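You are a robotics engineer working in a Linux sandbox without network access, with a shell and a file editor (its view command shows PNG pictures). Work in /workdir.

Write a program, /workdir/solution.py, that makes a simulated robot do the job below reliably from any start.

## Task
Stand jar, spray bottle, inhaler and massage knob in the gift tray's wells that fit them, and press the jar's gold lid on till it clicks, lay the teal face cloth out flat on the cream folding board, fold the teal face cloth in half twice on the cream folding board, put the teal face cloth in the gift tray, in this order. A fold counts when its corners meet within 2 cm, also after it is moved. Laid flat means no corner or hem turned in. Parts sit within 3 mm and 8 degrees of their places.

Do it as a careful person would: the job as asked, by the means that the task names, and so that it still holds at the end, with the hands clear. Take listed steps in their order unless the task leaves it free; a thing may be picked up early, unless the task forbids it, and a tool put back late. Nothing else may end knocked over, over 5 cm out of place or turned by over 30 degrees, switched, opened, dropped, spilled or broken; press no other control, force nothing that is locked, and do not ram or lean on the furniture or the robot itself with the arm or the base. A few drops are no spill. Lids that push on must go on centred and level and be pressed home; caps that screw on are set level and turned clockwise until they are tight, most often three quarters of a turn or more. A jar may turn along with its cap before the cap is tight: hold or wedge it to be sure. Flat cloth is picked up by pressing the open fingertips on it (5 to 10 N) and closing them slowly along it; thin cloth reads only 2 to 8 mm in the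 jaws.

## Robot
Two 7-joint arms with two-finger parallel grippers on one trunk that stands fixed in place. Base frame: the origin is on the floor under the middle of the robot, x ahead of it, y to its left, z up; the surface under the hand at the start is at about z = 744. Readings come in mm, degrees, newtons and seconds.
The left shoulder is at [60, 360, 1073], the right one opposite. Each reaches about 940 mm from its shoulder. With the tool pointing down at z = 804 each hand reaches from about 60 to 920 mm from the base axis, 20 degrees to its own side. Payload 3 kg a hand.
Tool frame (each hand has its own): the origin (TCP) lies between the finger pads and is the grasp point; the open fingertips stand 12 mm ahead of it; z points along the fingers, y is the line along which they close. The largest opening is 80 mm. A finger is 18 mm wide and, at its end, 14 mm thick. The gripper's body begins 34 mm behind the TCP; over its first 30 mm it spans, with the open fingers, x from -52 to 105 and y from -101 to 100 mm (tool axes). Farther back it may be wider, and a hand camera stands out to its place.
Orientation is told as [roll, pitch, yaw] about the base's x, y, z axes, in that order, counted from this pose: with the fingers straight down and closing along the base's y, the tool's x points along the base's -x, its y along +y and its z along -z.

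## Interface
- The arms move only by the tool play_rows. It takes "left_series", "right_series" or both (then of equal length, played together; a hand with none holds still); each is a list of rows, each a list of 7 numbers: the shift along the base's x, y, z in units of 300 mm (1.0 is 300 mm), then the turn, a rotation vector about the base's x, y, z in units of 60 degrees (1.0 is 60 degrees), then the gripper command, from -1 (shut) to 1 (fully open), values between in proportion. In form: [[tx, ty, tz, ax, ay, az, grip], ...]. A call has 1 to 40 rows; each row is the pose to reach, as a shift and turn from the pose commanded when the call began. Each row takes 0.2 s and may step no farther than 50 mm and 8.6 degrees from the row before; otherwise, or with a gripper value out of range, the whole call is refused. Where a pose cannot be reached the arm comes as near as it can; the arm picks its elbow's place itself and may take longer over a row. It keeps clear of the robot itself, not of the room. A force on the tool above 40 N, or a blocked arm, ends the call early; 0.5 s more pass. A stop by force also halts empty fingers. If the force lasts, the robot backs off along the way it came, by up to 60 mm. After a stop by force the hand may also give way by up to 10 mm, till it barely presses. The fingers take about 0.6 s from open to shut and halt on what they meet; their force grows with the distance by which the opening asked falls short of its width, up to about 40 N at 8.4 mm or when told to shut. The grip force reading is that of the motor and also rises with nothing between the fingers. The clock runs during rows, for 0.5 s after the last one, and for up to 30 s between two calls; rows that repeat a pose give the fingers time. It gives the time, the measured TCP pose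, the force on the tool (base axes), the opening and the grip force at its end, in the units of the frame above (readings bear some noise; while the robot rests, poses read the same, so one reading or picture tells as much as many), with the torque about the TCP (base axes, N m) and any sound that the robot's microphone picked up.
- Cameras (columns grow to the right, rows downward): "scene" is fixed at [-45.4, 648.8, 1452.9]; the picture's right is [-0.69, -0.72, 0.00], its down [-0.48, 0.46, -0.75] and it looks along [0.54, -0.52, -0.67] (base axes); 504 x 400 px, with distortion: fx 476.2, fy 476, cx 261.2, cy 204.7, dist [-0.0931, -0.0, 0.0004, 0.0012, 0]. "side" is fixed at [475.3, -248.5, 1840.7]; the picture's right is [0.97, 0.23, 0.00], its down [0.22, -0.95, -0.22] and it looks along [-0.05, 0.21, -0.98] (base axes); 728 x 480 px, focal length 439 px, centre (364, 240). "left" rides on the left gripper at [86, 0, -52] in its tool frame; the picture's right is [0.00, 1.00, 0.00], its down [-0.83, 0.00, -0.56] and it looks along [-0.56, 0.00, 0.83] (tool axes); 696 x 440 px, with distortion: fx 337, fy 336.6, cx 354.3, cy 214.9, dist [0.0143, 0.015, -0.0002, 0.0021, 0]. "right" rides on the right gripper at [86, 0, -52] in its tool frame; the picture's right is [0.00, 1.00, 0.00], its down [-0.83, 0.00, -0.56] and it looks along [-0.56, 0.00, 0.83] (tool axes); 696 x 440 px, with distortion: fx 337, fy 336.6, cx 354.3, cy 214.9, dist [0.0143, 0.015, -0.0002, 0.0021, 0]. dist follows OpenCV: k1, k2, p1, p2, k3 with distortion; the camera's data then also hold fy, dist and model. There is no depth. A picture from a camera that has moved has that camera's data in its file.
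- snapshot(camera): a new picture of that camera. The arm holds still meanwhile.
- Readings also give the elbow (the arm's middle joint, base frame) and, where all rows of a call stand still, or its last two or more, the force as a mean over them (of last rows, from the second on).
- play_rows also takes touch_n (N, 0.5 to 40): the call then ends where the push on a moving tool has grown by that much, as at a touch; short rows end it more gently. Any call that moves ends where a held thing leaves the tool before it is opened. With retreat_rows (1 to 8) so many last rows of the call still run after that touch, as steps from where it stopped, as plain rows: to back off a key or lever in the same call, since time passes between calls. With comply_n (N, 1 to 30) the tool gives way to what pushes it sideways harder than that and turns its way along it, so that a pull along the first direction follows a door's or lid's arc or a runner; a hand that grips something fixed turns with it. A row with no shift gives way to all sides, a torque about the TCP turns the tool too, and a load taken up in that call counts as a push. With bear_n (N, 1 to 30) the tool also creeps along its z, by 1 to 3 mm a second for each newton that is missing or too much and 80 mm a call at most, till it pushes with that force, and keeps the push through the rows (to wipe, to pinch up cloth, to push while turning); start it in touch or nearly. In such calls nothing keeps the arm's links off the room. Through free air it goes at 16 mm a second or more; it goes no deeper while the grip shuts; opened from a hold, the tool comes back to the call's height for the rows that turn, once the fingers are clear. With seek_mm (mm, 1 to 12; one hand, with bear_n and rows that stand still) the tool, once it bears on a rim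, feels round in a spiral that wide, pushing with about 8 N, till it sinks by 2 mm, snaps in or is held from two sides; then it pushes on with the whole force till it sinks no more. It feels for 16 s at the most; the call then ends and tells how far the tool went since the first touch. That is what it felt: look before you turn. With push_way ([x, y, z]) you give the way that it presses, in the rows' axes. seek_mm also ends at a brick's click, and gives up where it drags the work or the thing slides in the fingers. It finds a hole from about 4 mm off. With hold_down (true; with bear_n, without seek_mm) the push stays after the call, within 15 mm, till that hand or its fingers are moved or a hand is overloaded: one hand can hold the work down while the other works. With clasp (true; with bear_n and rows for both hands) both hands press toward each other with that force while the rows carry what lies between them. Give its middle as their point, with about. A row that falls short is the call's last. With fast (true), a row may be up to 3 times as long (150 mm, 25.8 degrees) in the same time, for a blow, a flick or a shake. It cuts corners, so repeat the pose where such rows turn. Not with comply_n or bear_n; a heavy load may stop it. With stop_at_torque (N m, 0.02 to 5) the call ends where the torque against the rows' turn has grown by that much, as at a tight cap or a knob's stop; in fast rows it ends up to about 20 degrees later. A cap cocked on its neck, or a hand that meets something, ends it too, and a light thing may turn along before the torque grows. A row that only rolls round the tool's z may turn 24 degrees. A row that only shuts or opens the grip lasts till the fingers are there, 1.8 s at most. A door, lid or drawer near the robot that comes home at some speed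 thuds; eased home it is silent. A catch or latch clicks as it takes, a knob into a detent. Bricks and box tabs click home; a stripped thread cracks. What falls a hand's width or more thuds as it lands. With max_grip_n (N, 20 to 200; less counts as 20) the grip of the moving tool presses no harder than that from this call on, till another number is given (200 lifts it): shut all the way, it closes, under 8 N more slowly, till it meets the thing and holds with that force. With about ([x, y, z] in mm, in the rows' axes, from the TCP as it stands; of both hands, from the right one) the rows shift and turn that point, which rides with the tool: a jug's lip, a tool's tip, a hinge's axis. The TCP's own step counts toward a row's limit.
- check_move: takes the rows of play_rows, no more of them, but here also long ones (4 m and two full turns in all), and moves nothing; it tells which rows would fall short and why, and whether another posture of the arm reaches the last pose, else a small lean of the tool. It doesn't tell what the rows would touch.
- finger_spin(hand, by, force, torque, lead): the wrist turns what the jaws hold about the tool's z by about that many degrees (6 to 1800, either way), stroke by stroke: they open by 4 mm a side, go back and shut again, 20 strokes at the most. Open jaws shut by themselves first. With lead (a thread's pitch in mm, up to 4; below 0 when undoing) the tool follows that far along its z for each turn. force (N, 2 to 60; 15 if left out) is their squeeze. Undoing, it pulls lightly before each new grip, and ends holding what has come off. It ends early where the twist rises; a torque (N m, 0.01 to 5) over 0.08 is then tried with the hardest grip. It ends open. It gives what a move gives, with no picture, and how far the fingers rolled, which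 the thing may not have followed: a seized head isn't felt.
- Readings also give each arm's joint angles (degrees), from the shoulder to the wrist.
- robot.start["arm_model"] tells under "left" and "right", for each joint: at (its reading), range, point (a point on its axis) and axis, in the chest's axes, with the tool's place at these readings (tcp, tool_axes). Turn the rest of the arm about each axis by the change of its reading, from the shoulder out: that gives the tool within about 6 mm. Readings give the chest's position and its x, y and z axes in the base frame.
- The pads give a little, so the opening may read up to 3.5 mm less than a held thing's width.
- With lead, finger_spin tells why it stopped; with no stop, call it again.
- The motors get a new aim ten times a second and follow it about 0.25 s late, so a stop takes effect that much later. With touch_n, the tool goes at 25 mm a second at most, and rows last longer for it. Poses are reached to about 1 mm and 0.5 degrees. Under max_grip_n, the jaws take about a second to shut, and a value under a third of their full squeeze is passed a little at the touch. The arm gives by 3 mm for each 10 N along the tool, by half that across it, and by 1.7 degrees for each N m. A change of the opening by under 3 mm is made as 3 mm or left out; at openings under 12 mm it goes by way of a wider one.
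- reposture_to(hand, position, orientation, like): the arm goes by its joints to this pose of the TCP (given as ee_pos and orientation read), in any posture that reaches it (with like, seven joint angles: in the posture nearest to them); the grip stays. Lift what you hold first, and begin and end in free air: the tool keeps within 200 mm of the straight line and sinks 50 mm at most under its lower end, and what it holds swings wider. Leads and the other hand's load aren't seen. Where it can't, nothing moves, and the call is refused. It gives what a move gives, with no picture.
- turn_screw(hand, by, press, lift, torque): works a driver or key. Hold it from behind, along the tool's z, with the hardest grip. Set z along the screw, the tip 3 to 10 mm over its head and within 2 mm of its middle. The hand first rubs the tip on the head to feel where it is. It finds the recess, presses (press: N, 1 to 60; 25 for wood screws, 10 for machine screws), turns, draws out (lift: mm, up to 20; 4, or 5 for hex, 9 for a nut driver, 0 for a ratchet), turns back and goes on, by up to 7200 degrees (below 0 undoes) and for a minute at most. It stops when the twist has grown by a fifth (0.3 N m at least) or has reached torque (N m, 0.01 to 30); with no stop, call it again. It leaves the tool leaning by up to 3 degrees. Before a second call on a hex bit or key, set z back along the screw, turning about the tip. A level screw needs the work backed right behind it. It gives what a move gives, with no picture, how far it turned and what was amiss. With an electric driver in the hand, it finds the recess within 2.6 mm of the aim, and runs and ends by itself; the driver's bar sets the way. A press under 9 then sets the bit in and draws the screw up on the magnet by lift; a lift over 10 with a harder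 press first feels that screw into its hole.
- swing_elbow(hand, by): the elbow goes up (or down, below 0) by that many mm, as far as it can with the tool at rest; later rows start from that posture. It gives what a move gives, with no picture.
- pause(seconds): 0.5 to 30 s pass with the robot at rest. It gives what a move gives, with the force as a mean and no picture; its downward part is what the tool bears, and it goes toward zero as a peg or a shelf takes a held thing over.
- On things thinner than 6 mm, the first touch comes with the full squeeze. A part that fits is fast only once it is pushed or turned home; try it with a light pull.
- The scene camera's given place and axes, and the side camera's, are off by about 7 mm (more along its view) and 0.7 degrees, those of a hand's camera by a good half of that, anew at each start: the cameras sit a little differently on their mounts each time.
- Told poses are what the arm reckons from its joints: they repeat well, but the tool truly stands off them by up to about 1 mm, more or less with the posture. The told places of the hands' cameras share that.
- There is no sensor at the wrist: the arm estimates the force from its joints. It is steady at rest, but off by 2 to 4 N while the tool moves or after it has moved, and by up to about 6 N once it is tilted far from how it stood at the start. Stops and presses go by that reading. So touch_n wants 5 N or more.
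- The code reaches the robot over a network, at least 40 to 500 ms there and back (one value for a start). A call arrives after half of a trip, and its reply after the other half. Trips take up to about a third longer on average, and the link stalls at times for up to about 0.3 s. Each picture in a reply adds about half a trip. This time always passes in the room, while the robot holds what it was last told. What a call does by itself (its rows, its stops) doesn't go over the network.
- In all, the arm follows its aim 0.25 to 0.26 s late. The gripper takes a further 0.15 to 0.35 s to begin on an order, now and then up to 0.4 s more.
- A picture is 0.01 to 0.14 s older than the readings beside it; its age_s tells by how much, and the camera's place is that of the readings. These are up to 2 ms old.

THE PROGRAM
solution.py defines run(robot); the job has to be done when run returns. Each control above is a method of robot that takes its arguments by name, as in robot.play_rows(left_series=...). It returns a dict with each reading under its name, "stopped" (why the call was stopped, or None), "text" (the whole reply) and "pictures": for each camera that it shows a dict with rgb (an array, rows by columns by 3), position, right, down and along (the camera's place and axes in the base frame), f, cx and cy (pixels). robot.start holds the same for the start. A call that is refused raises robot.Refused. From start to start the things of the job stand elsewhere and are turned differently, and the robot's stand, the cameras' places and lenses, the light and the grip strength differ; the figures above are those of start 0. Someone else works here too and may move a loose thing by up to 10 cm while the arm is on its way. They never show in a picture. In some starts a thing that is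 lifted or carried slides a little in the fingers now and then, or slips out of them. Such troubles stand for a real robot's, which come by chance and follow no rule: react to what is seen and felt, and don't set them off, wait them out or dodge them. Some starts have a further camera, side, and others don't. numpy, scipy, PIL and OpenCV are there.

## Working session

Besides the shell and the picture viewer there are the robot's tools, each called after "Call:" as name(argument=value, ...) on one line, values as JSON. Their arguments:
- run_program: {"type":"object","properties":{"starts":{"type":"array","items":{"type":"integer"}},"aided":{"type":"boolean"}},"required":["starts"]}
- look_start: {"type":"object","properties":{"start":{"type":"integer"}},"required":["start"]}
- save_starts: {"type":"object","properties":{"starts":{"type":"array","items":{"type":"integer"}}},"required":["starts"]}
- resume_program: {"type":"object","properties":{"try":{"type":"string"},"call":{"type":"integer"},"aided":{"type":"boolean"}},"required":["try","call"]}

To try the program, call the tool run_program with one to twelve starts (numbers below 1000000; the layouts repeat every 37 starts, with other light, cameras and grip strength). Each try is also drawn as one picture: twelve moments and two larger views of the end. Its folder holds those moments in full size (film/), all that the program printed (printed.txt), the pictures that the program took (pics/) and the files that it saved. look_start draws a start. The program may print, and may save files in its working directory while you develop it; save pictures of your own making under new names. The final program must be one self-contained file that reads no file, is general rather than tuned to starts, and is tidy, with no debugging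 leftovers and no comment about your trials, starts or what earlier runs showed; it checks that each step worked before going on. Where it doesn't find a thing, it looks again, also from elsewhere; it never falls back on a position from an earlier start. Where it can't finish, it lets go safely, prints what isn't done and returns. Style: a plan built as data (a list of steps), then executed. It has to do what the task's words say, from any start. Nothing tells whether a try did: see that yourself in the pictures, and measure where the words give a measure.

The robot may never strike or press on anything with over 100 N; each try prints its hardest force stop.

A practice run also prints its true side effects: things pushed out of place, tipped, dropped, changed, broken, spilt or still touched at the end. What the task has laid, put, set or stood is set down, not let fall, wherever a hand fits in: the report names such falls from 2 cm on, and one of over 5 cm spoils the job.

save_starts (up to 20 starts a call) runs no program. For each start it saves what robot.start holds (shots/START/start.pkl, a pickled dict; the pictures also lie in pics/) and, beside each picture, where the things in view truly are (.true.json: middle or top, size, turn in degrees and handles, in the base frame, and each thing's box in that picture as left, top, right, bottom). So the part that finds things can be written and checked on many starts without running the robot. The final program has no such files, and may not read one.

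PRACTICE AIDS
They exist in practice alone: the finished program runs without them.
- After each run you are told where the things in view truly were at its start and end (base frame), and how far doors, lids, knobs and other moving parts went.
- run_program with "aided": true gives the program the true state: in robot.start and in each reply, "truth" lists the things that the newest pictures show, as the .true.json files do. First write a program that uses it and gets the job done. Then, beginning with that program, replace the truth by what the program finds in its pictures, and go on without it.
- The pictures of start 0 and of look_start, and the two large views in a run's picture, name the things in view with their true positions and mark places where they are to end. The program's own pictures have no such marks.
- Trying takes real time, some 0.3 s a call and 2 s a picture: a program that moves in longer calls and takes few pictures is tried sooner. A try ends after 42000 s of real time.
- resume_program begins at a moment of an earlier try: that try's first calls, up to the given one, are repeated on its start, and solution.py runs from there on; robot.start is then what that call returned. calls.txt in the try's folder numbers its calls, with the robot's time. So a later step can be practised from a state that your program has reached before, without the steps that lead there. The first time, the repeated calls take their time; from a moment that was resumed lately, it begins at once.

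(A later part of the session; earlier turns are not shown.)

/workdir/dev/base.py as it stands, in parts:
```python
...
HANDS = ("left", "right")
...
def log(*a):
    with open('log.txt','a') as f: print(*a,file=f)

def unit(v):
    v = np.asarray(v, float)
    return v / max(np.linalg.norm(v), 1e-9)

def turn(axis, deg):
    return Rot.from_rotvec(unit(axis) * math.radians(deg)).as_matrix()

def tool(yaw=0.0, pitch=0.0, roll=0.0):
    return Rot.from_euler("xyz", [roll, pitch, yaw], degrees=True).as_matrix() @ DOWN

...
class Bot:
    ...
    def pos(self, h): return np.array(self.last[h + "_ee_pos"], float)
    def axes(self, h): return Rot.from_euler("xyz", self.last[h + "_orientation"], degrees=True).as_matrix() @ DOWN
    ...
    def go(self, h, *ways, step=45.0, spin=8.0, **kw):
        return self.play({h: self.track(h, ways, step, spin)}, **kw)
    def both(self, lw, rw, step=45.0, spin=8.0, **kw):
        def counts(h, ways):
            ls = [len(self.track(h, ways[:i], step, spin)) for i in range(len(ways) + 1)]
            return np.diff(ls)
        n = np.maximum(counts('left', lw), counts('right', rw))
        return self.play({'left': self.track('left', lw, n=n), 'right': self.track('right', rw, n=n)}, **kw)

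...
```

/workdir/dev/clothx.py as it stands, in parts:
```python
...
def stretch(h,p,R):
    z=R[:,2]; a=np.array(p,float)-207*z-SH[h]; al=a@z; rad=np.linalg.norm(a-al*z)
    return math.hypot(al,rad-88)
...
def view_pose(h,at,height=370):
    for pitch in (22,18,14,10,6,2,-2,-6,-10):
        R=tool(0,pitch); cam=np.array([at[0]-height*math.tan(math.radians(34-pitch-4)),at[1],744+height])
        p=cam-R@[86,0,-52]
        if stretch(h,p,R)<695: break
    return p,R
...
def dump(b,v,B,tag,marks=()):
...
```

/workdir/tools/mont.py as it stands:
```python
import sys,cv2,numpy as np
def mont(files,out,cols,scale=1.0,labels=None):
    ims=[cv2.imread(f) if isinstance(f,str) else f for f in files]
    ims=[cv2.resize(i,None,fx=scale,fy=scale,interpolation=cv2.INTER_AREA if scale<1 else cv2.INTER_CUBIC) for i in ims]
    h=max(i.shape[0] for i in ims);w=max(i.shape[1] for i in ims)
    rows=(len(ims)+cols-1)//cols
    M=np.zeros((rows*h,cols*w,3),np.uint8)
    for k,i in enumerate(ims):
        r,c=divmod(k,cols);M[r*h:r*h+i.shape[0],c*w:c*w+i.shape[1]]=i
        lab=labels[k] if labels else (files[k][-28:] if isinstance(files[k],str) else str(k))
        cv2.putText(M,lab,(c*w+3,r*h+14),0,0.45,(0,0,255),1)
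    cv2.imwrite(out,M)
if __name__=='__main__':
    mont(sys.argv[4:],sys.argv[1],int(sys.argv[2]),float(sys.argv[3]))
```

View /workdir/scratch/m1.png

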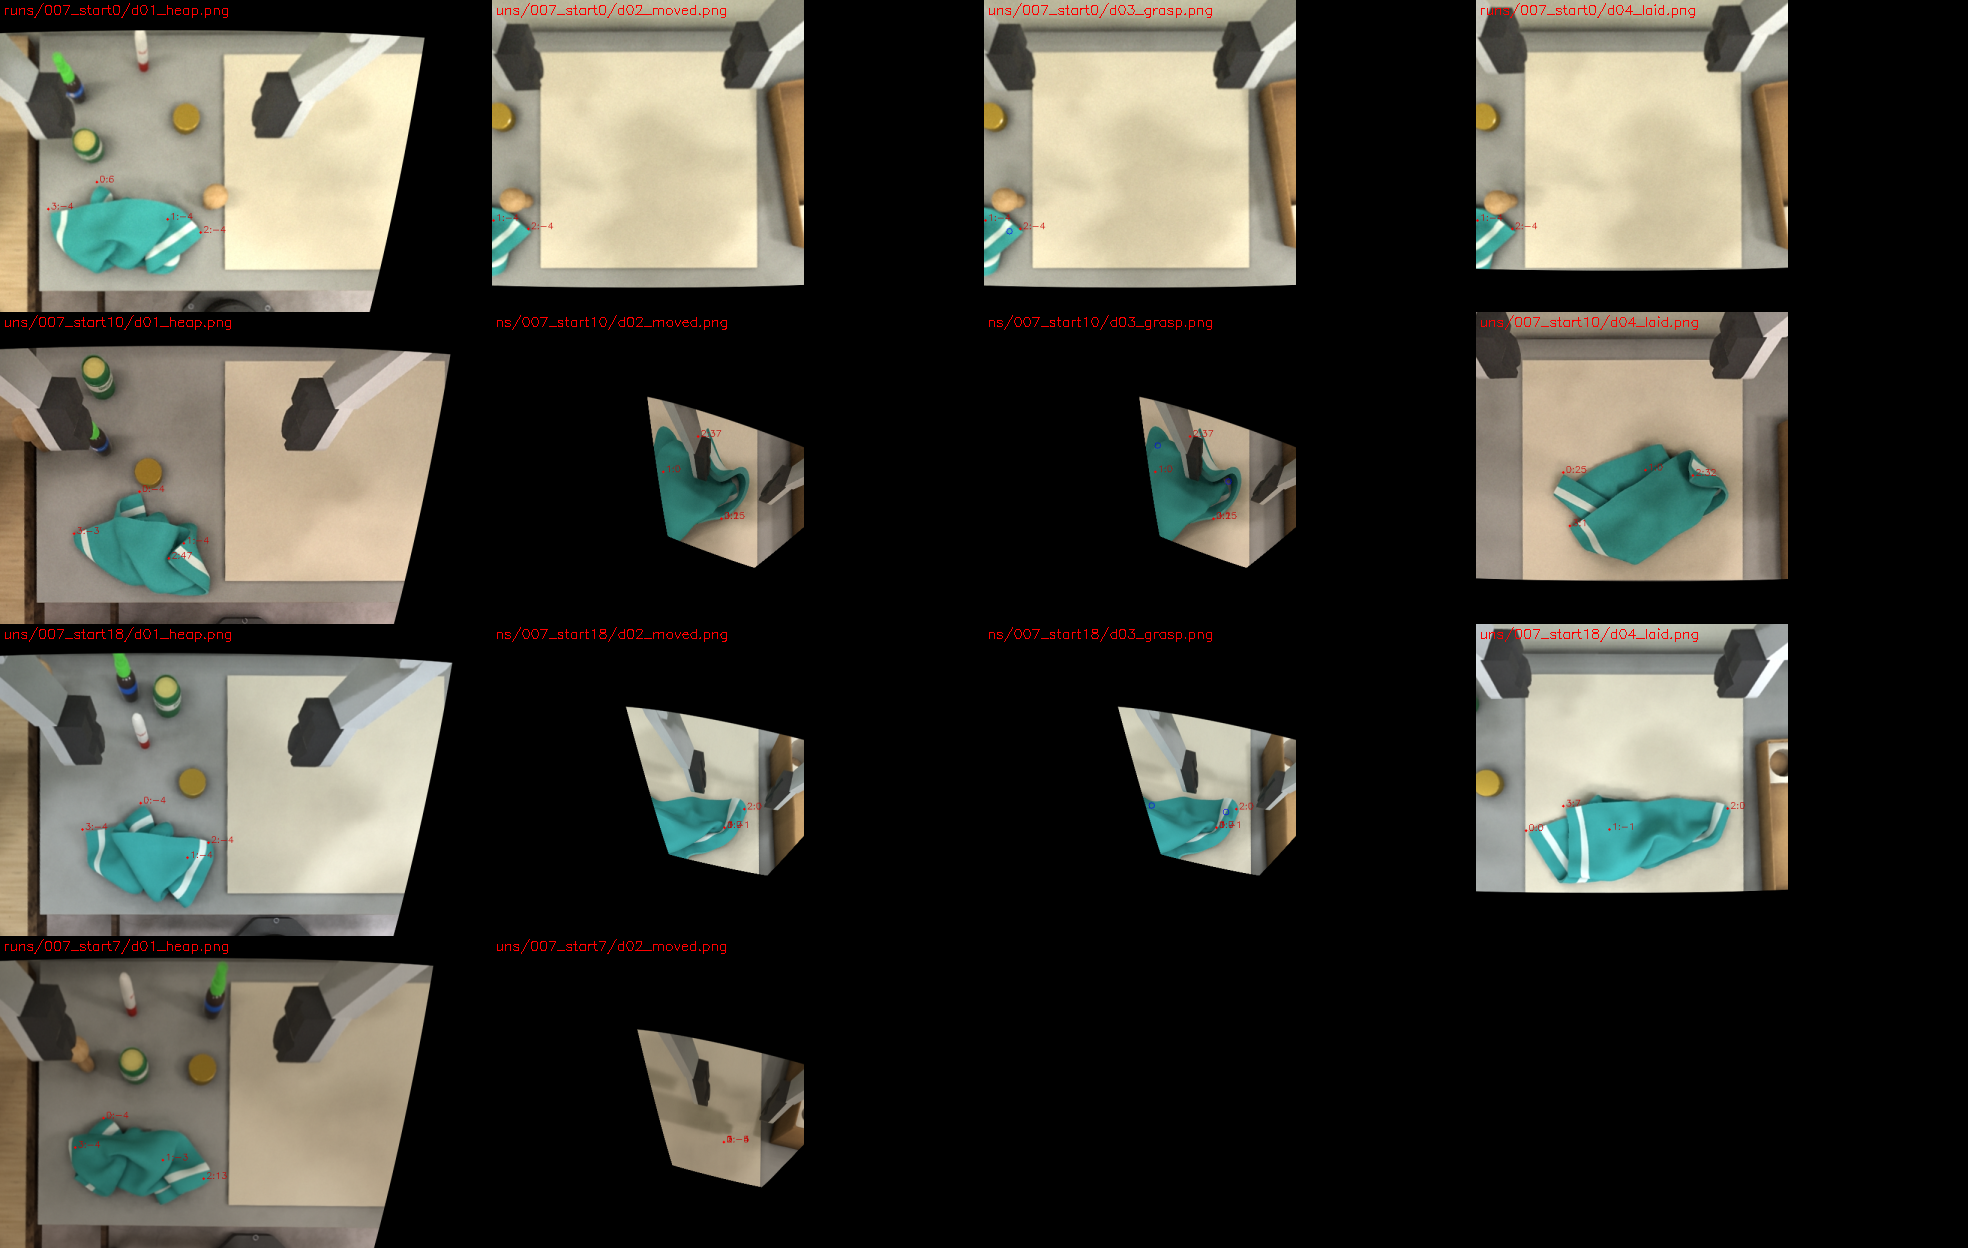

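```bash
cd /workdir; cat > solution.py <<'E'
import sys; sys.path.insert(0,'/workdir/dev')
from clothx import *
import json
def run(robot):
    b=Bot(robot); log('t',time.time())
    T={t['name']:t for t in b.truth}
    B=np.array(T['cream folding board']['top'])
    tags=[]
    def look(c,tag):
        b.look(c); tags.append((c,tag,b.pos(c).tolist(),b.axes(c).tolist()))
        for t in b.truth: T[t['name']]=t
    park={'left':((330,600,1100),tool(0)),'right':((330,-480,1100),tool(0))}
    b.both([((480,400,1130),tool(0,12))],[((480,-100,1130),tool(0,12))])
    look('left','survey'); look('right','survey')
    def aim(h,cam,yaw,pitch):
        R=tool(yaw,pitch); return np.array(cam)-R@[86,0,-52],R
    for h,s in (('right',-1),('left',1)):
        for k,(dx,dy,z,yaw,pitch) in enumerate([(-120,0,1080,0,12),(-90,s*110,1020,-s*65,10),(-110,-s*20,1020,s*45,10)]):
            w=aim(h,B*[1,1,0]+[dx,dy,z],yaw,pitch)
            log('stretch',stretch(h,*w),w[0])
            o='left' if h=='right' else 'right'
            b.both(*[[w if x==h else park[o]] for x in HANDS]); look(h,'cal')
    tr=T['brown gift tray']; c=np.array(tr['centre']); comp=np.array(T['gift tray']['top'])
    w=c-unit((comp-c)*[1,1,0])*98
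    names=['green balm jar','sealed spray bottle','white inhaler stick','wooden massage knob','gold lid']
    rp=[((w[0]-20,w[1],960),tool(0,10)),((w[0],w[1]-70,830),tool(0,0)),((w[0],w[1],830),tool(20,0)),((w[0],w[1]+70,830),tool(-20,0)),((w[0]-60,w[1],880),tool(0,0)),((w[0]-60,w[1],880),tool(0,0))]
    b.both([view_pose('left',B+[20,340,0])],[rp[0]]); look('left','items'); look('right','wells')
    for k,n in enumerate(names):
        p=np.array(T[n]['centre']); pitch=0
        while stretch('left',(p[0]-30,p[1],860),tool(0,pitch))>700 and pitch>-30: pitch-=5
        b.both([((p[0]-30,p[1],860),tool(0,pitch))],[rp[k+1]]); look('left',n)
        if k<4: look('right','wells')
    if B[0]<530:
        b.both([((B[0]-50,B[1]+200,900),tool(0,0)),((B[0]+170,B[1]+100,900),tool(0,-60),-1)],[park['right']]*2)
        b.go('left',((B[0]+300,B[1]+100,900),tool(0,-60)),touch_n=5)
        log('wall',b.pos('left')-B)
        b.go('left',((B[0]+100,B[1]+100,900),tool(0,-60)))
    json.dump({'tags':tags,'T':T},open('meta.json','w')); log('t',time.time())
E
```

```text
(no output)
```

Call:
run_program(starts=[0,1,5,8,11,14,26,28], aided=true)

```text
start 0: the program ran to its end; ended at 42 s after 35 calls; force stops 0; side effects: none; picture: runs/008_start0/film.png
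truly, at the start (base frame, mm): brown gift tray middle [522.0, -301.0, 755.0], turned 99.0 degrees; green balm jar middle [542.0, 438.0, 759.0], turned -14.0 degrees; sealed spray bottle middle [637.0, 462.0, 779.0], turned -94.0 degrees; white inhaler stick middle [687.0, 348.0, 773.0], turned -50.0 degrees; wooden massage knob middle [452.0, 235.0, 769.0], turned -108.0 degrees; gold lid middle [593.0, 276.0, 748.0], turned -10.0 degrees; teal face cloth middle [394.0, 374.0, 762.0], its own corners [[477.0, 422.0, 753.0], [417.0, 305.0, 743.0], [395.0, 250.0, 743.0], [434.0, 507.0, 743.0]], 28% lying open; cream folding board top [522.0, 25.0, 744.0], turned -90.0 degrees; gift tray top [554.0, -296.0, 744.0], turned 99.0 degrees; open bottle of rub middle [235.0, 636.0, 771.0], turned 51.0 degrees
truly, at the end (base frame, mm): brown gift tray middle [522.0, -301.0, 755.0], turned 99.0 degrees; green balm jar middle [542.0, 438.0, 759.0], turned -14.0 degrees; sealed spray bottle middle [637.0, 462.0, 779.0], turned -94.0 degrees; white inhaler stick middle [687.0, 348.0, 773.0], turned -50.0 degrees; wooden massage knob middle [452.0, 235.0, 769.0], turned -108.0 degrees; gold lid middle [593.0, 276.0, 748.0], turned -10.0 degrees; teal face cloth middle [394.0, 374.0, 762.0], its own corners [[477.0, 422.0, 753.0], [417.0, 305.0, 743.0], [395.0, 250.0, 743.0], [434.0, 507.0, 743.0]], 28% lying open; cream folding board top [522.0, 25.0, 744.0], turned -90.0 degrees; gift tray top [554.0, -296.0, 744.0], turned 99.0 degrees; blue spray box middle [375.0, -535.0, 781.0], turned 0.0 degrees; purple roll-on box middle [379.0, -603.0, 781.0], turned 0.0 degrees; yellow balm box middle [375.0, -671.0, 781.0], turned 0.0 degrees; red inhaler box middle [379.0,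 -739.0, 781.0], turned 0.0 degrees

start 1: the program ran to its end; ended at 40 s after 32 calls; force stops 0; side effects: none; picture: runs/008_start1/film.png
truly, at the start (base frame, mm): brown gift tray middle [689.0, -291.0, 755.0], turned -91.0 degrees; green balm jar middle [891.0, 276.0, 759.0], turned -138.0 degrees; sealed spray bottle middle [798.0, 361.0, 779.0], turned -75.0 degrees; white inhaler stick middle [810.0, 260.0, 773.0], turned 42.0 degrees; wooden massage knob middle [923.0, 364.0, 769.0], turned 65.0 degrees; gold lid middle [752.0, 249.0, 748.0], turned -129.0 degrees; teal face cloth middle [579.0, 387.0, 765.0], its own corners [[666.0, 423.0, 743.0], [584.0, 329.0, 743.0], [652.0, 299.0, 743.0], [577.0, 499.0, 746.0]], 25% lying open; cream folding board top [722.0, 25.0, 744.0], turned -90.0 degrees; gift tray top [656.0, -290.0, 744.0], turned -91.0 degrees; open bottle of rub middle [435.0, 636.0, 771.0], turned 51.0 degrees
truly, at the end (base frame, mm): brown gift tray middle [689.0, -291.0, 755.0], turned -91.0 degrees; green balm jar middle [891.0, 276.0, 759.0], turned -138.0 degrees; sealed spray bottle middle [798.0, 361.0, 779.0], turned -75.0 degrees; white inhaler stick middle [810.0, 260.0, 773.0], turned 42.0 degrees; wooden massage knob middle [923.0, 364.0, 769.0], turned 65.0 degrees; gold lid middle [752.0, 249.0, 748.0], turned -129.0 degrees; teal face cloth middle [579.0, 387.0, 765.0], its own corners [[666.0, 423.0, 743.0], [584.0, 329.0, 743.0], [652.0, 299.0, 743.0], [577.0, 499.0, 746.0]], 25% lying open; cream folding board top [722.0, 25.0, 744.0], turned -90.0 degrees; gift tray top [656.0, -290.0, 744.0], turned -91.0 degrees; blue spray box middle [575.0, -535.0, 781.0], turned 0.0 degrees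; purple roll-on box middle [579.0, -603.0, 781.0], turned 0.0 degrees; carton leaflet middle [844.0, -685.0, 873.0], turned -90.0 degrees; yellow balm box middle [575.0, -671.0, 781.0], turned 0.0 degrees

start 5: the program ran to its end; ended at 47 s after 32 calls; force stops 0; side effects: none; picture: runs/008_start5/film.png
truly, at the start (base frame, mm): brown gift tray middle [678.0, -305.0, 755.0], turned -101.0 degrees; green balm jar middle [840.0, 355.0, 759.0], turned -98.0 degrees; sealed spray bottle middle [765.0, 396.0, 779.0], turned -171.0 degrees; white inhaler stick middle [895.0, 244.0, 773.0], turned 56.0 degrees; wooden massage knob middle [907.0, 388.0, 769.0], turned -42.0 degrees; gold lid middle [576.0, 243.0, 748.0], turned 84.0 degrees; teal face cloth middle [584.0, 414.0, 766.0], its own corners [[671.0, 453.0, 749.0], [600.0, 347.0, 743.0], [576.0, 381.0, 792.0], [594.0, 519.0, 744.0]], 22% lying open; cream folding board top [722.0, 25.0, 744.0], turned -90.0 degrees; gift tray top [646.0, -299.0, 744.0], turned -101.0 degrees; open bottle of rub middle [435.0, 636.0, 771.0], turned 51.0 degrees; open bottle of rub middle [375.0, 636.0, 771.0], turned 4.0 degrees; open bottle of rub middle [315.0, 636.0, 771.0], turned -43.0 degrees; open bottle of rub middle [435.0, 694.0, 771.0], turned -168.0 degrees
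truly, at the end (base frame, mm): brown gift tray middle [678.0, -305.0, 755.0], turned -101.0 degrees; green balm jar middle [840.0, 355.0, 759.0], turned -98.0 degrees; sealed spray bottle middle [765.0, 396.0, 779.0], turned -171.0 degrees; white inhaler stick middle [895.0, 244.0, 773.0], turned 56.0 degrees; wooden massage knob middle [907.0, 388.0, 769.0], turned -42.0 degrees; gold lid middle [576.0, 243.0, 748.0], turned 84.0 degrees; teal face cloth middle [584.0, 414.0, 766.0], its own corners [[671.0, 453.0, 749.0], [600.0, 347.0, 743.0], [576.0, 381.0, 792.0], [594.0, 519.0, 744.0]], 22% lying open; cream folding board top [722.0, 25.0, 744.0], turned -90.0 degrees; gift tray top [646.0, -299.0, 744.0], turned -101.0 degrees; blue spray box middle [575.0, -535.0, 781.0], turned 0.0 degrees; purple roll-on box middle [579.0, -603.0, 781.0], turned 0.0 degrees; carton leaflet middle [844.0, -685.0, 873.0], turned -90.0 degrees; yellow balm box middle [575.0, -671.0, 781.0], turned 0.0 degrees; open bottle of rub middle [435.0, 636.0, 771.0], turned 51.0 degrees; open bottle of rub middle [375.0, 636.0, 771.0], turned 4.0 degrees

start 8: the program ran to its end; ended at 37 s after 32 calls; force stops 1, the hardest at 40 N; side effects: none; picture: runs/008_start8/film.png
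truly, at the start (base frame, mm): brown gift tray middle [593.0, -208.0, 755.0], turned -99.0 degrees; green balm jar middle [760.0, 520.0, 759.0], turned -20.0 degrees; sealed spray bottle middle [829.0, 387.0, 779.0], turned -159.0 degrees; white inhaler stick middle [730.0, 321.0, 773.0], turned 126.0 degrees; wooden massage knob middle [726.0, 426.0, 769.0], turned -38.0 degrees; gold lid middle [642.0, 457.0, 748.0], turned 147.0 degrees; teal face cloth middle [491.0, 446.0, 761.0], its own corners [[574.0, 502.0, 743.0], [508.0, 376.0, 743.0], [538.0, 322.0, 743.0], [516.0, 551.0, 743.0]], 27% lying open; cream folding board top [622.0, 125.0, 744.0], turned -90.0 degrees; gift tray top [561.0, -203.0, 744.0], turned -99.0 degrees; open bottle of rub middle [335.0, 736.0, 771.0], turned 51.0 degrees
truly, at the end (base frame, mm): brown gift tray middle [593.0, -208.0, 755.0], turned -99.0 degrees; green balm jar middle [760.0, 520.0, 759.0], turned -20.0 degrees; sealed spray bottle middle [829.0, 387.0, 779.0], turned -159.0 degrees; white inhaler stick middle [730.0, 321.0, 773.0], turned 126.0 degrees; wooden massage knob middle [726.0, 426.0, 769.0], turned -38.0 degrees; gold lid middle [642.0, 457.0, 748.0], turned 147.0 degrees; teal face cloth middle [491.0, 446.0, 761.0], its own corners [[574.0, 502.0, 743.0], [508.0, 376.0, 743.0], [538.0, 322.0, 743.0], [516.0, 551.0, 743.0]], 27% lying open; cream folding board top [622.0, 125.0, 744.0], turned -90.0 degrees; gift tray top [561.0, -203.0, 744.0], turned -99.0 degrees; blue spray box middle [475.0, -435.0, 781.0], turned 0.0 degrees; purple roll-on box middle [479.0, -503.0, 781.0], turned 0.0 degrees; carton leaflet middle [744.0, -585.0, 873.0], turned -90.0 degrees; yellow balm box middle [475.0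, -571.0, 781.0], turned 0.0 degrees; open bottle of rub middle [335.0, 736.0, 771.0], turned 51.0 degrees

start 11: the program ran to its end; ended at 35 s after 32 calls; force stops 0; side effects: none; picture: runs/008_start11/film.png
truly, at the start (base frame, mm): brown gift tray middle [694.0, -301.0, 755.0], turned 81.0 degrees; green balm jar middle [820.0, 344.0, 759.0], turned 132.0 degrees; sealed spray bottle middle [818.0, 413.0, 779.0], turned 176.0 degrees; white inhaler stick middle [879.0, 280.0, 773.0], turned 109.0 degrees; wooden massage knob middle [700.0, 302.0, 769.0], turned 8.0 degrees; gold lid middle [908.0, 390.0, 748.0], turned 160.0 degrees; teal face cloth middle [593.0, 395.0, 767.0], its own corners [[674.0, 445.0, 753.0], [611.0, 327.0, 743.0], [529.0, 328.0, 763.0], [632.0, 498.0, 743.0]], 22% lying open; cream folding board top [722.0, 25.0, 744.0], turned -90.0 degrees; gift tray top [727.0, -306.0, 744.0], turned 81.0 degrees; open bottle of rub middle [435.0, 636.0, 771.0], turned 51.0 degrees; open bottle of rub middle [375.0, 636.0, 771.0], turned 4.0 degrees
truly, at the end (base frame, mm): brown gift tray middle [694.0, -301.0, 755.0], turned 81.0 degrees; green balm jar middle [820.0, 344.0, 759.0], turned 132.0 degrees; sealed spray bottle middle [818.0, 413.0, 779.0], turned 176.0 degrees; white inhaler stick middle [879.0, 280.0, 773.0], turned 109.0 degrees; wooden massage knob middle [700.0, 302.0, 769.0], turned 8.0 degrees; gold lid middle [908.0, 390.0, 748.0], turned 160.0 degrees; teal face cloth middle [593.0, 395.0, 767.0], its own corners [[674.0, 445.0, 753.0], [611.0, 327.0, 743.0], [529.0, 328.0, 763.0], [632.0, 498.0, 743.0]], 22% lying open; cream folding board top [722.0, 25.0, 744.0], turned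 -90.0 degrees; gift tray top [727.0, -306.0, 744.0], turned 81.0 degrees; blue spray box middle [575.0, -535.0, 781.0], turned 0.0 degrees; purple roll-on box middle [579.0, -603.0, 781.0], turned 0.0 degrees; yellow balm box middle [575.0, -671.0, 781.0], turned 0.0 degrees

start 14: the program ran to its end; ended at 42 s after 32 calls; force stops 0; side effects: none; picture: runs/008_start14/film.png
truly, at the start (base frame, mm): brown gift tray middle [560.0, 12.0, 755.0], turned -86.0 degrees; green balm jar middle [735.0, 735.0, 759.0], turned 141.0 degrees; sealed spray bottle middle [529.0, 586.0, 779.0], turned 28.0 degrees; white inhaler stick middle [666.0, 697.0, 773.0], turned 85.0 degrees; wooden massage knob middle [660.0, 638.0, 769.0], turned 77.0 degrees; gold lid middle [592.0, 575.0, 748.0], turned 178.0 degrees; teal face cloth middle [428.0, 712.0, 764.0], its own corners [[528.0, 731.0, 743.0], [439.0, 657.0, 743.0], [366.0, 677.0, 796.0], [456.0, 837.0, 742.0]], 24% lying open; cream folding board top [572.0, 325.0, 744.0], turned -90.0 degrees; gift tray top [528.0, 10.0, 744.0], turned -86.0 degrees; blue spray box middle [425.0, -235.0, 781.0], turned 0.0 degrees
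truly, at the end (base frame, mm): brown gift tray middle [560.0, 12.0, 755.0], turned -86.0 degrees; green balm jar middle [735.0, 735.0, 759.0], turned 141.0 degrees; sealed spray bottle middle [529.0, 586.0, 779.0], turned 28.0 degrees; white inhaler stick middle [666.0, 697.0, 773.0], turned 85.0 degrees; wooden massage knob middle [660.0, 638.0, 769.0], turned 77.0 degrees; gold lid middle [592.0, 575.0, 748.0], turned 178.0 degrees; teal face cloth middle [428.0, 712.0, 764.0], its own corners [[528.0, 731.0, 743.0], [439.0, 657.0, 743.0], [366.0, 677.0, 796.0], [456.0, 837.0, 742.0]], 24% lying open; cream folding board top [572.0, 325.0, 744.0], turned -90.0 degrees; gift tray top [528.0, 10.0, 744.0], turned -86.0 degrees; blue spray box middle [425.0, -235.0, 781.0], turned 0.0 degrees; purple roll-on box middle [429.0, -303.0, 781.0], turned 0.0 degrees; carton leaflet middle [694.0, -385.0, 873.0], turned -90.0 degrees; yellow balm box middle [425.0, -371.0, 781.0], turned 0.0 degrees
truly, parts that move: small brown order carton left top flap turns from 90 (shut) to 0 (open) degrees: 0 at the start, 0 to 0 on the way, 0 at the end; small brown order carton front top flap turns from 90 (shut) to 0 (open) degrees: 0 at the start, 0 to 0 on the way, 0 at the end

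start 26: the program ran to its end; ended at 31 s after 32 calls; force stops 0; side effects: none; picture: runs/008_start26/film.png
truly, at the start (base frame, mm): brown gift tray middle [666.0, -44.0, 755.0], turned -89.0 degrees; green balm jar middle [558.0, 494.0, 759.0], turned -125.0 degrees; sealed spray bottle middle [643.0, 501.0, 779.0], turned -17.0 degrees; white inhaler stick middle [807.0, 583.0, 773.0], turned 27.0 degrees; wooden massage knob middle [741.0, 671.0, 769.0], turned -114.0 degrees; gold lid middle [772.0, 527.0, 748.0], turned -174.0 degrees; teal face cloth middle [569.0, 651.0, 764.0], its own corners [[659.0, 671.0, 746.0], [552.0, 589.0, 743.0], [548.0, 520.0, 743.0], [621.0, 747.0, 743.0]], 24% lying open; cream folding board top [672.0, 275.0, 744.0], turned -90.0 degrees; gift tray top [634.0, -45.0, 744.0], turned -89.0 degrees; blue spray box middle [525.0, -285.0, 781.0], turned 0.0 degrees; purple roll-on box middle [529.0, -353.0, 781.0], turned 0.0 degrees
truly, at the end (base frame, mm): brown gift tray middle [666.0, -44.0, 755.0], turned -89.0 degrees; green balm jar middle [558.0, 494.0, 759.0], turned -125.0 degrees; sealed spray bottle middle [643.0, 501.0, 779.0], turned -17.0 degrees; white inhaler stick middle [807.0, 583.0, 773.0], turned 27.0 degrees; wooden massage knob middle [741.0, 671.0, 769.0], turned -114.0 degrees; gold lid middle [772.0, 527.0, 748.0], turned -174.0 degrees; teal face cloth middle [569.0, 651.0, 764.0], its own corners [[659.0, 671.0, 746.0], [552.0, 589.0, 743.0], [548.0, 520.0, 743.0], [621.0, 747.0, 743.0]], 24% lying open; cream folding board top [672.0, 275.0, 744.0], turned -90.0 degrees; gift tray top [634.0, -45.0, 744.0], turned -89.0 degrees; blue spray box middle [525.0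, -285.0, 781.0], turned 0.0 degrees; purple roll-on box middle [529.0, -353.0, 781.0], turned 0.0 degrees; carton leaflet middle [794.0, -435.0, 873.0], turned -90.0 degrees; yellow balm box middle [525.0, -421.0, 781.0], turned 0.0 degrees
truly, parts that move: small brown order carton left bottom flap turns from 90 (shut) to 0 (open) degrees: 0 at the start, 0 to 0 on the way, 0 at the end; small brown order carton left wall turns from 90 (shut) to 0 (open) degrees: 2 at the start, 2 to 2 on the way, 2 at the end

start 28: the program ran to its end; ended at 41 s after 32 calls; force stops 1, the hardest at 40 N; side effects: none; picture: runs/008_start28/film.png
truly, at the start (base frame, mm): brown gift tray middle [589.0, -294.0, 755.0], turned -85.0 degrees; green balm jar middle [757.0, 291.0, 759.0], turned -122.0 degrees; sealed spray bottle middle [829.0, 210.0, 779.0], turned 165.0 degrees; white inhaler stick middle [824.0, 282.0, 773.0], turned 121.0 degrees; wooden massage knob middle [603.0, 308.0, 769.0], turned -111.0 degrees; gold lid middle [680.0, 294.0, 748.0], turned -100.0 degrees; teal face cloth middle [460.0, 391.0, 758.0], its own corners [[562.0, 432.0, 743.0], [500.0, 326.0, 743.0], [450.0, 259.0, 745.0], [444.0, 460.0, 773.0]], 34% lying open; cream folding board top [622.0, 25.0, 744.0], turned -90.0 degrees; gift tray top [557.0, -297.0, 744.0], turned -85.0 degrees
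truly, at the end (base frame, mm): brown gift tray middle [589.0, -294.0, 755.0], turned -85.0 degrees; green balm jar middle [757.0, 291.0, 759.0], turned -122.0 degrees; sealed spray bottle middle [829.0, 210.0, 779.0], turned 165.0 degrees; white inhaler stick middle [824.0, 282.0, 773.0], turned 121.0 degrees; wooden massage knob middle [603.0, 308.0, 769.0], turned -111.0 degrees; gold lid middle [680.0, 294.0, 748.0], turned -100.0 degrees; teal face cloth middle [460.0, 391.0, 758.0], its own corners [[562.0, 432.0, 743.0], [500.0, 326.0, 743.0], [450.0, 259.0, 745.0], [444.0, 460.0, 773.0]], 34% lying open; cream folding board top [622.0, 25.0, 744.0], turned -90.0 degrees; gift tray top [557.0, -297.0, 744.0], turned -85.0 degrees; blue spray box middle [475.0, -535.0, 781.0], turned 0.0 degrees; carton leaflet middle [744.0, -685.0, 873.0], turned -90.0 degrees
```

```bash
cd /workdir; for d in runs/008*; do echo $d $(grep '^t ' $d/log.txt | cut -c8-12); grep -E 'wall|stopped' $d/log.txt | cut -c1-400; done; grep -v ^look runs/008_start8/log.txt | cut -c1-200 | head -20; grep -v ^look runs/008_start0/log.txt | cut -c1-200 | tail -6
```

```text
runs/008_start0 17383 17517
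[40.5 real 6.3] left [734.9, 124.3, 900.1] [0.1, -59.9, -0.1] w0.0 gf31.1 F[-0.8, -2.1, -2.6] stopped in row 2 (left hand): the force on the tool changed by as much as was asked; the commanded pose now lies on the row's line, as far along as the tool got
wall [212.9  99.3 156.1]
runs/008_start1 17383 17510
runs/008_start11 17383 17498
runs/008_start14 17431 17543
runs/008_start26 17382 17491
runs/008_start28 17428 17541
[32.6 real 3.3] left [797.5, 210.3, 860.2] [-0.1, 0.0, 0.2] w80.2 gf0.0 F[-0.8, 0.8, 0.3] right [686.2, -285.0, 831.1] [-0.2, -0.1, 19.6] w80.2 gf0.1 F[0.8, -1.0, 0.2] stopped in row 3 (left hand): the force on the tool passed its limit at 40 N (the readings are from after the stop); the commanded pose is now the measured one
runs/008_start5 17383 17524
runs/008_start8 17382 17504
[31.8 real 3.9] left [797.6, 389.2, 860.6] [-0.1, 0.1, 0.1] w80.0 gf0.1 F[0.5, -0.2, 0.1] right [689.2, -224.0, 829.2] [0.1, 0.2, 19.8] w80.0 gf0.0 F[-2.6, 0.1, -0.4] stopped in row 4 (left hand): the force on the tool passed its limit at 40 N (the readings are from after the stop); the commanded pose is now the measured one
t 1798417382.1993732
[2.4 real 6.7] left [480.0, 400.6, 1130.1] [-0.2, 11.7, 0.1] w80.0 gf0.1 F[-0.6, -0.4, 0.8] right [480.4, -99.0, 1130.0] [-0.2, 12.1, -0.1] w80.0 gf0.0 F[0.2, 1.0, 0.6] 
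stretch 670.6544473345958 [ 575.30928574  125.         1011.25591935]
[5.4 real 6.8] left [330.4, 599.3, 1099.6] [0.2, 0.3, 0.1] w80.0 gf0.0 F[-0.2, 0.9, 0.2] right [575.7, 124.2, 1010.9] [0.1, 11.9, -0.1] w80.0 gf0.1 F[-1.0, 1.2, 0.2] 
stretch 625.4449936272175 [563.97688737  83.57465626 953.85625356]
[7.9 real 5.9] left [330.4, 599.5, 1099.5] [0.2, 0.3, 0.1] w80.0 gf0.0 F[0.2, 1.1, 0.1] right [564.3, 84.3, 954.2] [0.1, 10.2, 65.2] w80.0 gf0.1 F[-0.5, 0.9, 2.9] 
stretch 598.9988249198148 [565.50235886  91.49764114 953.85625356]
[12.2 real 11.9] left [329.5, 600.2, 1100.6] [0.0, -0.5, -0.2] w80.0 gf0.0 F[-0.2, 0.5, 0.1] right [565.0, 91.1, 953.9] [-0.2, 9.8, -45.1] w80.0 gf0.0 F[0.1, 0.0, 0.5] 
stretch 542.76453407286 [ 575.30928574  125.         1011.25591935]
[16.7 real 10.6] left [575.5, 125.4, 1012.5] [-0.2, 12.2, 0.0] w80.0 gf0.1 F[-0.1, -0.4, -1.2] right [329.5, -480.9, 1100.3] [0.2, -0.1, 0.3] w80.0 gf0.1 F[-3.1, -0.3, 0.4] 
stretch 488.56208852111195 [563.97688737 166.42534374 953.85625356]
[20.0 real 8.3] left [563.8, 166.3, 952.8] [0.0, 10.1, -65.1] w80.0 gf0.1 F[0.1, 0.2, 0.7] right [330.3, -479.8, 1099.4] [0.2, -0.1, -0.2] w80.0 gf0.1 F[-1.9, 1.1, 0.9] 
stretch 480.38691561362543 [565.50235886 158.50235886 953.85625356]
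[23.6 real 10.1] left [565.7, 158.1, 954.2] [0.0, 9.9, 45.3] w80.0 gf0.1 F[-0.7, 0.6, -0.6] right [330.1, -480.0, 1100.0] [-0.1, 0.1, -0.2] w80.0 gf0.0 F[-2.2, -0.3, 1.3] 
[27.2 real 8.9] left [650.0, 464.2, 1034.4] [-0.2, 21.7, -0.3] w80.0 gf0.1 F[-0.3, 0.6, -0.4] right [669.5, -223.8, 961.0] [-0.1, 10.2, 0.0] w80.0 gf0.0 F[-1.5, 2.1, 0.0] 
[29.8 real 6.4] left [729.5, 521.6, 859.2] [-0.1, 0.3, 0.1] w80.0 gf0.1 F[-0.9, -0.7, 0.8] right [689.7, -292.2, 829.8] [-0.2, 0.0, 0.1] w80.0 gf0.0 F[-1.4, -0.8, 1.5] 
[31.8 real 3.9] left [797.6, 389.2, 860.6] [-0.1, 0.1, 0.1] w80.0 gf0.1 F[0.5, -0.2, 0.1] right [689.2, -224.0, 829.2] [0.1, 0.2, 19.8] w80.0 gf0.0 F[-2.6, 0.1, -0.4] stopped in row 4 (left hand): the
[34.4 real 5.5] left [700.1, 319.6, 859.4] [-0.1, 0.2, 0.1] w80.0 gf0.0 F[-0.8, 0.3, 0.4] right [690.3, -153.9, 830.2] [-0.2, -0.2, -20.2] w80.0 gf0.1 F[-1.7, 1.6, 1.1] 
[35.8 real 3.3] left [696.2, 426.6, 860.0] [-0.3, 0.2, 0.0] w80.0 gf0.1 F[-0.5, 0.0, 0.1] right [630.2, -223.0, 880.4] [0.4, 0.1, 0.2] w80.0 gf0.2 F[-1.5, 1.3, -0.8] 
[37.2 real 2.9] left [611.4, 457.3, 859.6] [0.4, -0.3, 0.0] w80.0 gf0.2 F[0.3, 0.6, -1.3] right [629.6, -223.3, 879.4] [-0.2, 0.2, 0.1] w80.0 gf0.1 F[-1.5, 1.0, 1.1] 
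[33.0 real 5.4] left [563.1, 275.6, 860.0] [0.2, -0.1, 0.1] w80.0 gf0.0 F[-0.1, 0.4, 0.2] right [363.9, -316.0, 879.9] [0.1, 0.5, 0.0] w80.0 gf0.0 F[-0.4, 1.7, -1.0] 
[37.9 real 11.7] left [692.6, 125.3, 899.4] [0.1, -59.9, -0.1] w0.0 gf30.8 F[-0.1, 0.4, -1.8] right [329.9, -480.0, 1099.8] [-0.2, -0.1, 0.0] w80.0 gf0.1 F[0.4, 1.6, -0.1] 
[40.5 real 6.3] left [734.9, 124.3, 900.1] [0.1, -59.9, -0.1] w0.0 gf31.1 F[-0.8, -2.1, -2.6] stopped in row 2 (left hand): the force on the tool changed by as much as was asked; the commanded pose no
wall [212.9  99.3 156.1]
[41.7 real 2.3] left [621.7, 125.7, 900.3] [0.0, -59.9, 0.0] w0.0 gf31.1 F[-1.7, -1.1, -2.7] 
t 1798417517.4266272
```

```bash
cd /workdir; python3 tools/mont.py scratch/m1.png 4 0.7 $(ls runs/008_start1/pics/*.png | grep -v 000_ | head -20)
```

```text
(no output)
```

View /workdir/scratch/m1.png

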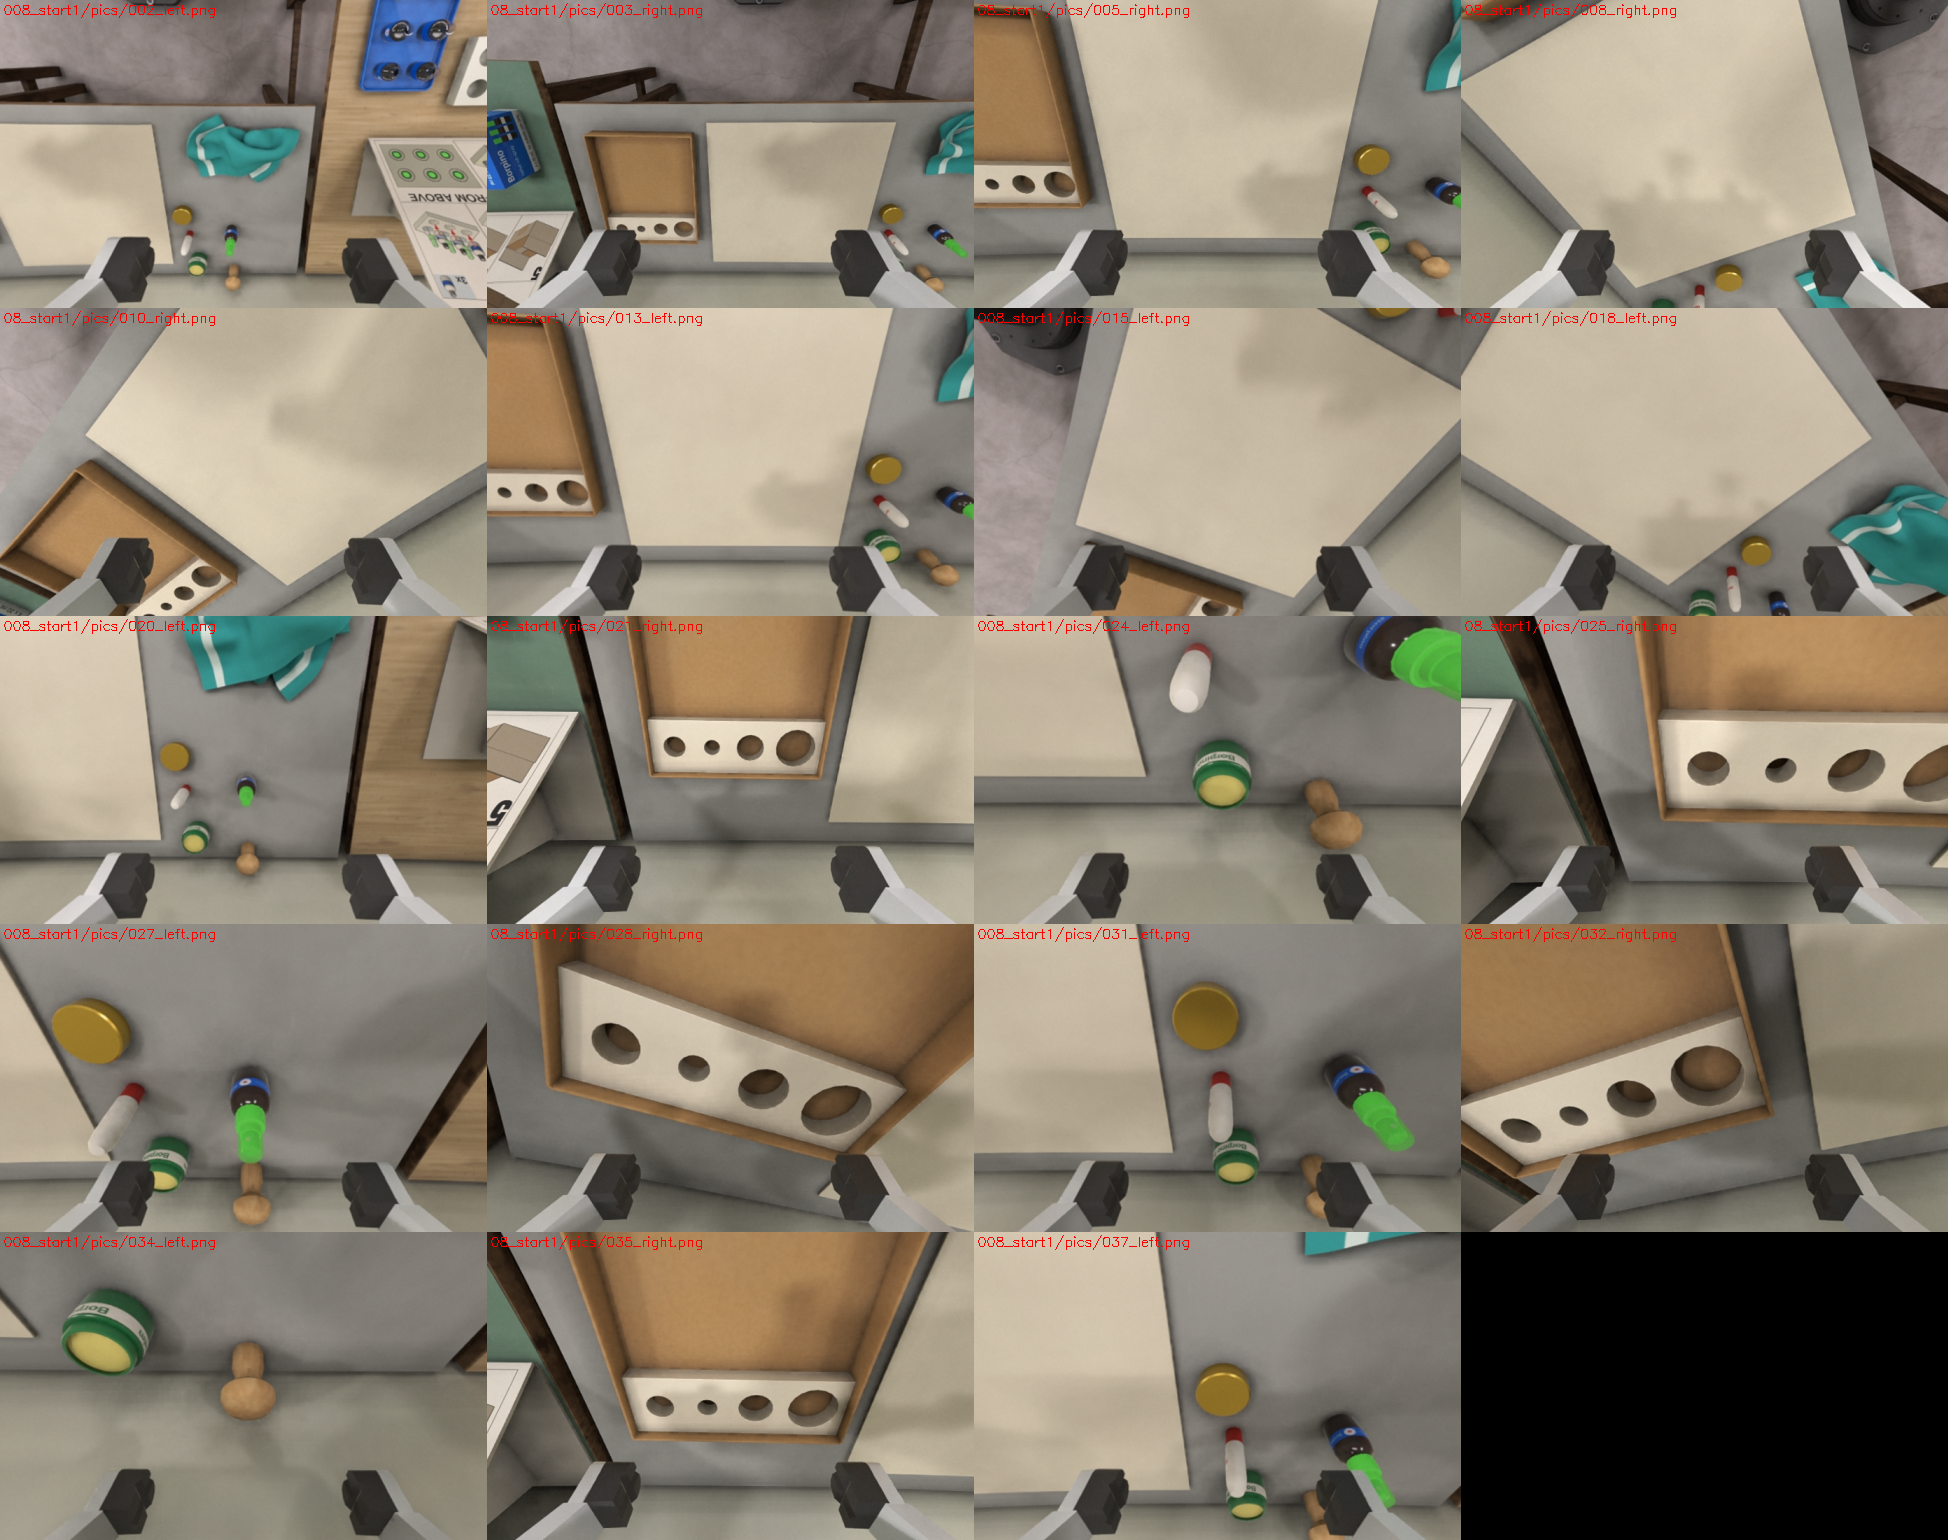

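```bash
cd /workdir; cat > solution.py <<'E'
import sys; sys.path.insert(0,'/workdir/dev')
from clothx import *
import json
def run(robot):
    b=Bot(robot); log('t',time.time())
    T={t['name']:t for t in b.truth}
    B=np.array(T['cream folding board']['top'])
    y=B[1]+60
    b.both([((450,y+150,1000),tool(0,0))],[((450,y-130,1000),tool(90,-50))])
    b.look('right'); log('pose',b.pos('left').tolist(),b.axes('left').tolist())
    b.both([((450,y+150,1000),tool(-90,0),0)],[((450,y-130,1000),tool(90,-50))])
    b.look('right'); log('pose',b.pos('left').tolist(),b.axes('left').tolist())
    b.both([((450,y+150,1000),tool(-90,-80),0)],[((450,y-130,1000),tool(90,-50))])
    b.look('right'); log('pose',b.pos('left').tolist(),b.axes('left').tolist())
    b.both([((B[0],y,900),tool(0,0),-1)],[((330,-480,1100),tool(0))])
    for yaw,lean,guess in [(0,0,52),(0,10,45),(0,20,38),(0,30,28),(0,40,20),(20,30,45),(-20,30,45),(-20,0,80),(-45,0,105),(-90,0,102),(-90,20,85),(-90,30,75)]:
        R=turn([0,1,0],-lean)@tool(yaw)
        b.go('left',((B[0]+228-guess-35,y,900),None),((B[0]+228-guess-35,y,900),R),((B[0]+228-guess-12,y,900),R))
        b.go('left',((B[0]+228,y,900),R),touch_n=5)
        log('wall',yaw,lean,round(B[0]+228-b.pos('left')[0],1),b.last['left_ft_force'],b.last['left_ft_torque'])
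        b.go('left',(b.pos('left')-[45,0,0],R))
E
```

```text
(no output)
```

Call:
run_program(starts=[25], aided=true)

```text
start 25: the program ran to its end; ended at 78 s after 43 calls; force stops 2, the hardest at 40 N; side effects: none; picture: runs/009_start25/film.png
truly, at the start (base frame, mm): brown gift tray middle [524.0, -317.0, 755.0], turned 89.0 degrees; green balm jar middle [634.0, 446.0, 759.0], turned 61.0 degrees; sealed spray bottle middle [579.0, 338.0, 779.0], turned 42.0 degrees; white inhaler stick middle [491.0, 289.0, 773.0], turned -38.0 degrees; wooden massage knob middle [680.0, 265.0, 769.0], turned -131.0 degrees; gold lid middle [587.0, 261.0, 748.0], turned -136.0 degrees; teal face cloth middle [398.0, 396.0, 762.0], its own corners [[504.0, 412.0, 743.0], [418.0, 335.0, 743.0], [401.0, 285.0, 743.0], [437.0, 517.0, 747.0]], 27% lying open; cream folding board top [522.0, 25.0, 744.0], turned -90.0 degrees; gift tray top [557.0, -317.0, 744.0], turned 89.0 degrees
truly, at the end (base frame, mm): brown gift tray middle [524.0, -317.0, 755.0], turned 89.0 degrees; green balm jar middle [634.0, 446.0, 759.0], turned 61.0 degrees; sealed spray bottle middle [579.0, 338.0, 779.0], turned 42.0 degrees; white inhaler stick middle [491.0, 289.0, 773.0], turned -38.0 degrees; wooden massage knob middle [680.0, 265.0, 769.0], turned -131.0 degrees; gold lid middle [587.0, 261.0, 748.0], turned -136.0 degrees; teal face cloth middle [398.0, 396.0, 762.0], its own corners [[504.0, 412.0, 743.0], [418.0, 335.0, 743.0], [401.0, 285.0, 743.0], [437.0, 517.0, 747.0]], 27% lying open; cream folding board top [522.0, 25.0, 744.0], turned -90.0 degrees; gift tray top [557.0, -317.0, 744.0], turned 89.0 degrees; blue spray box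 middle [375.0, -535.0, 781.0], turned 0.0 degrees; purple roll-on box middle [379.0, -603.0, 781.0], turned 0.0 degrees; yellow balm box middle [375.0, -671.0, 781.0], turned 0.0 degrees; red inhaler box middle [379.0, -739.0, 781.0], turned 0.0 degrees
```

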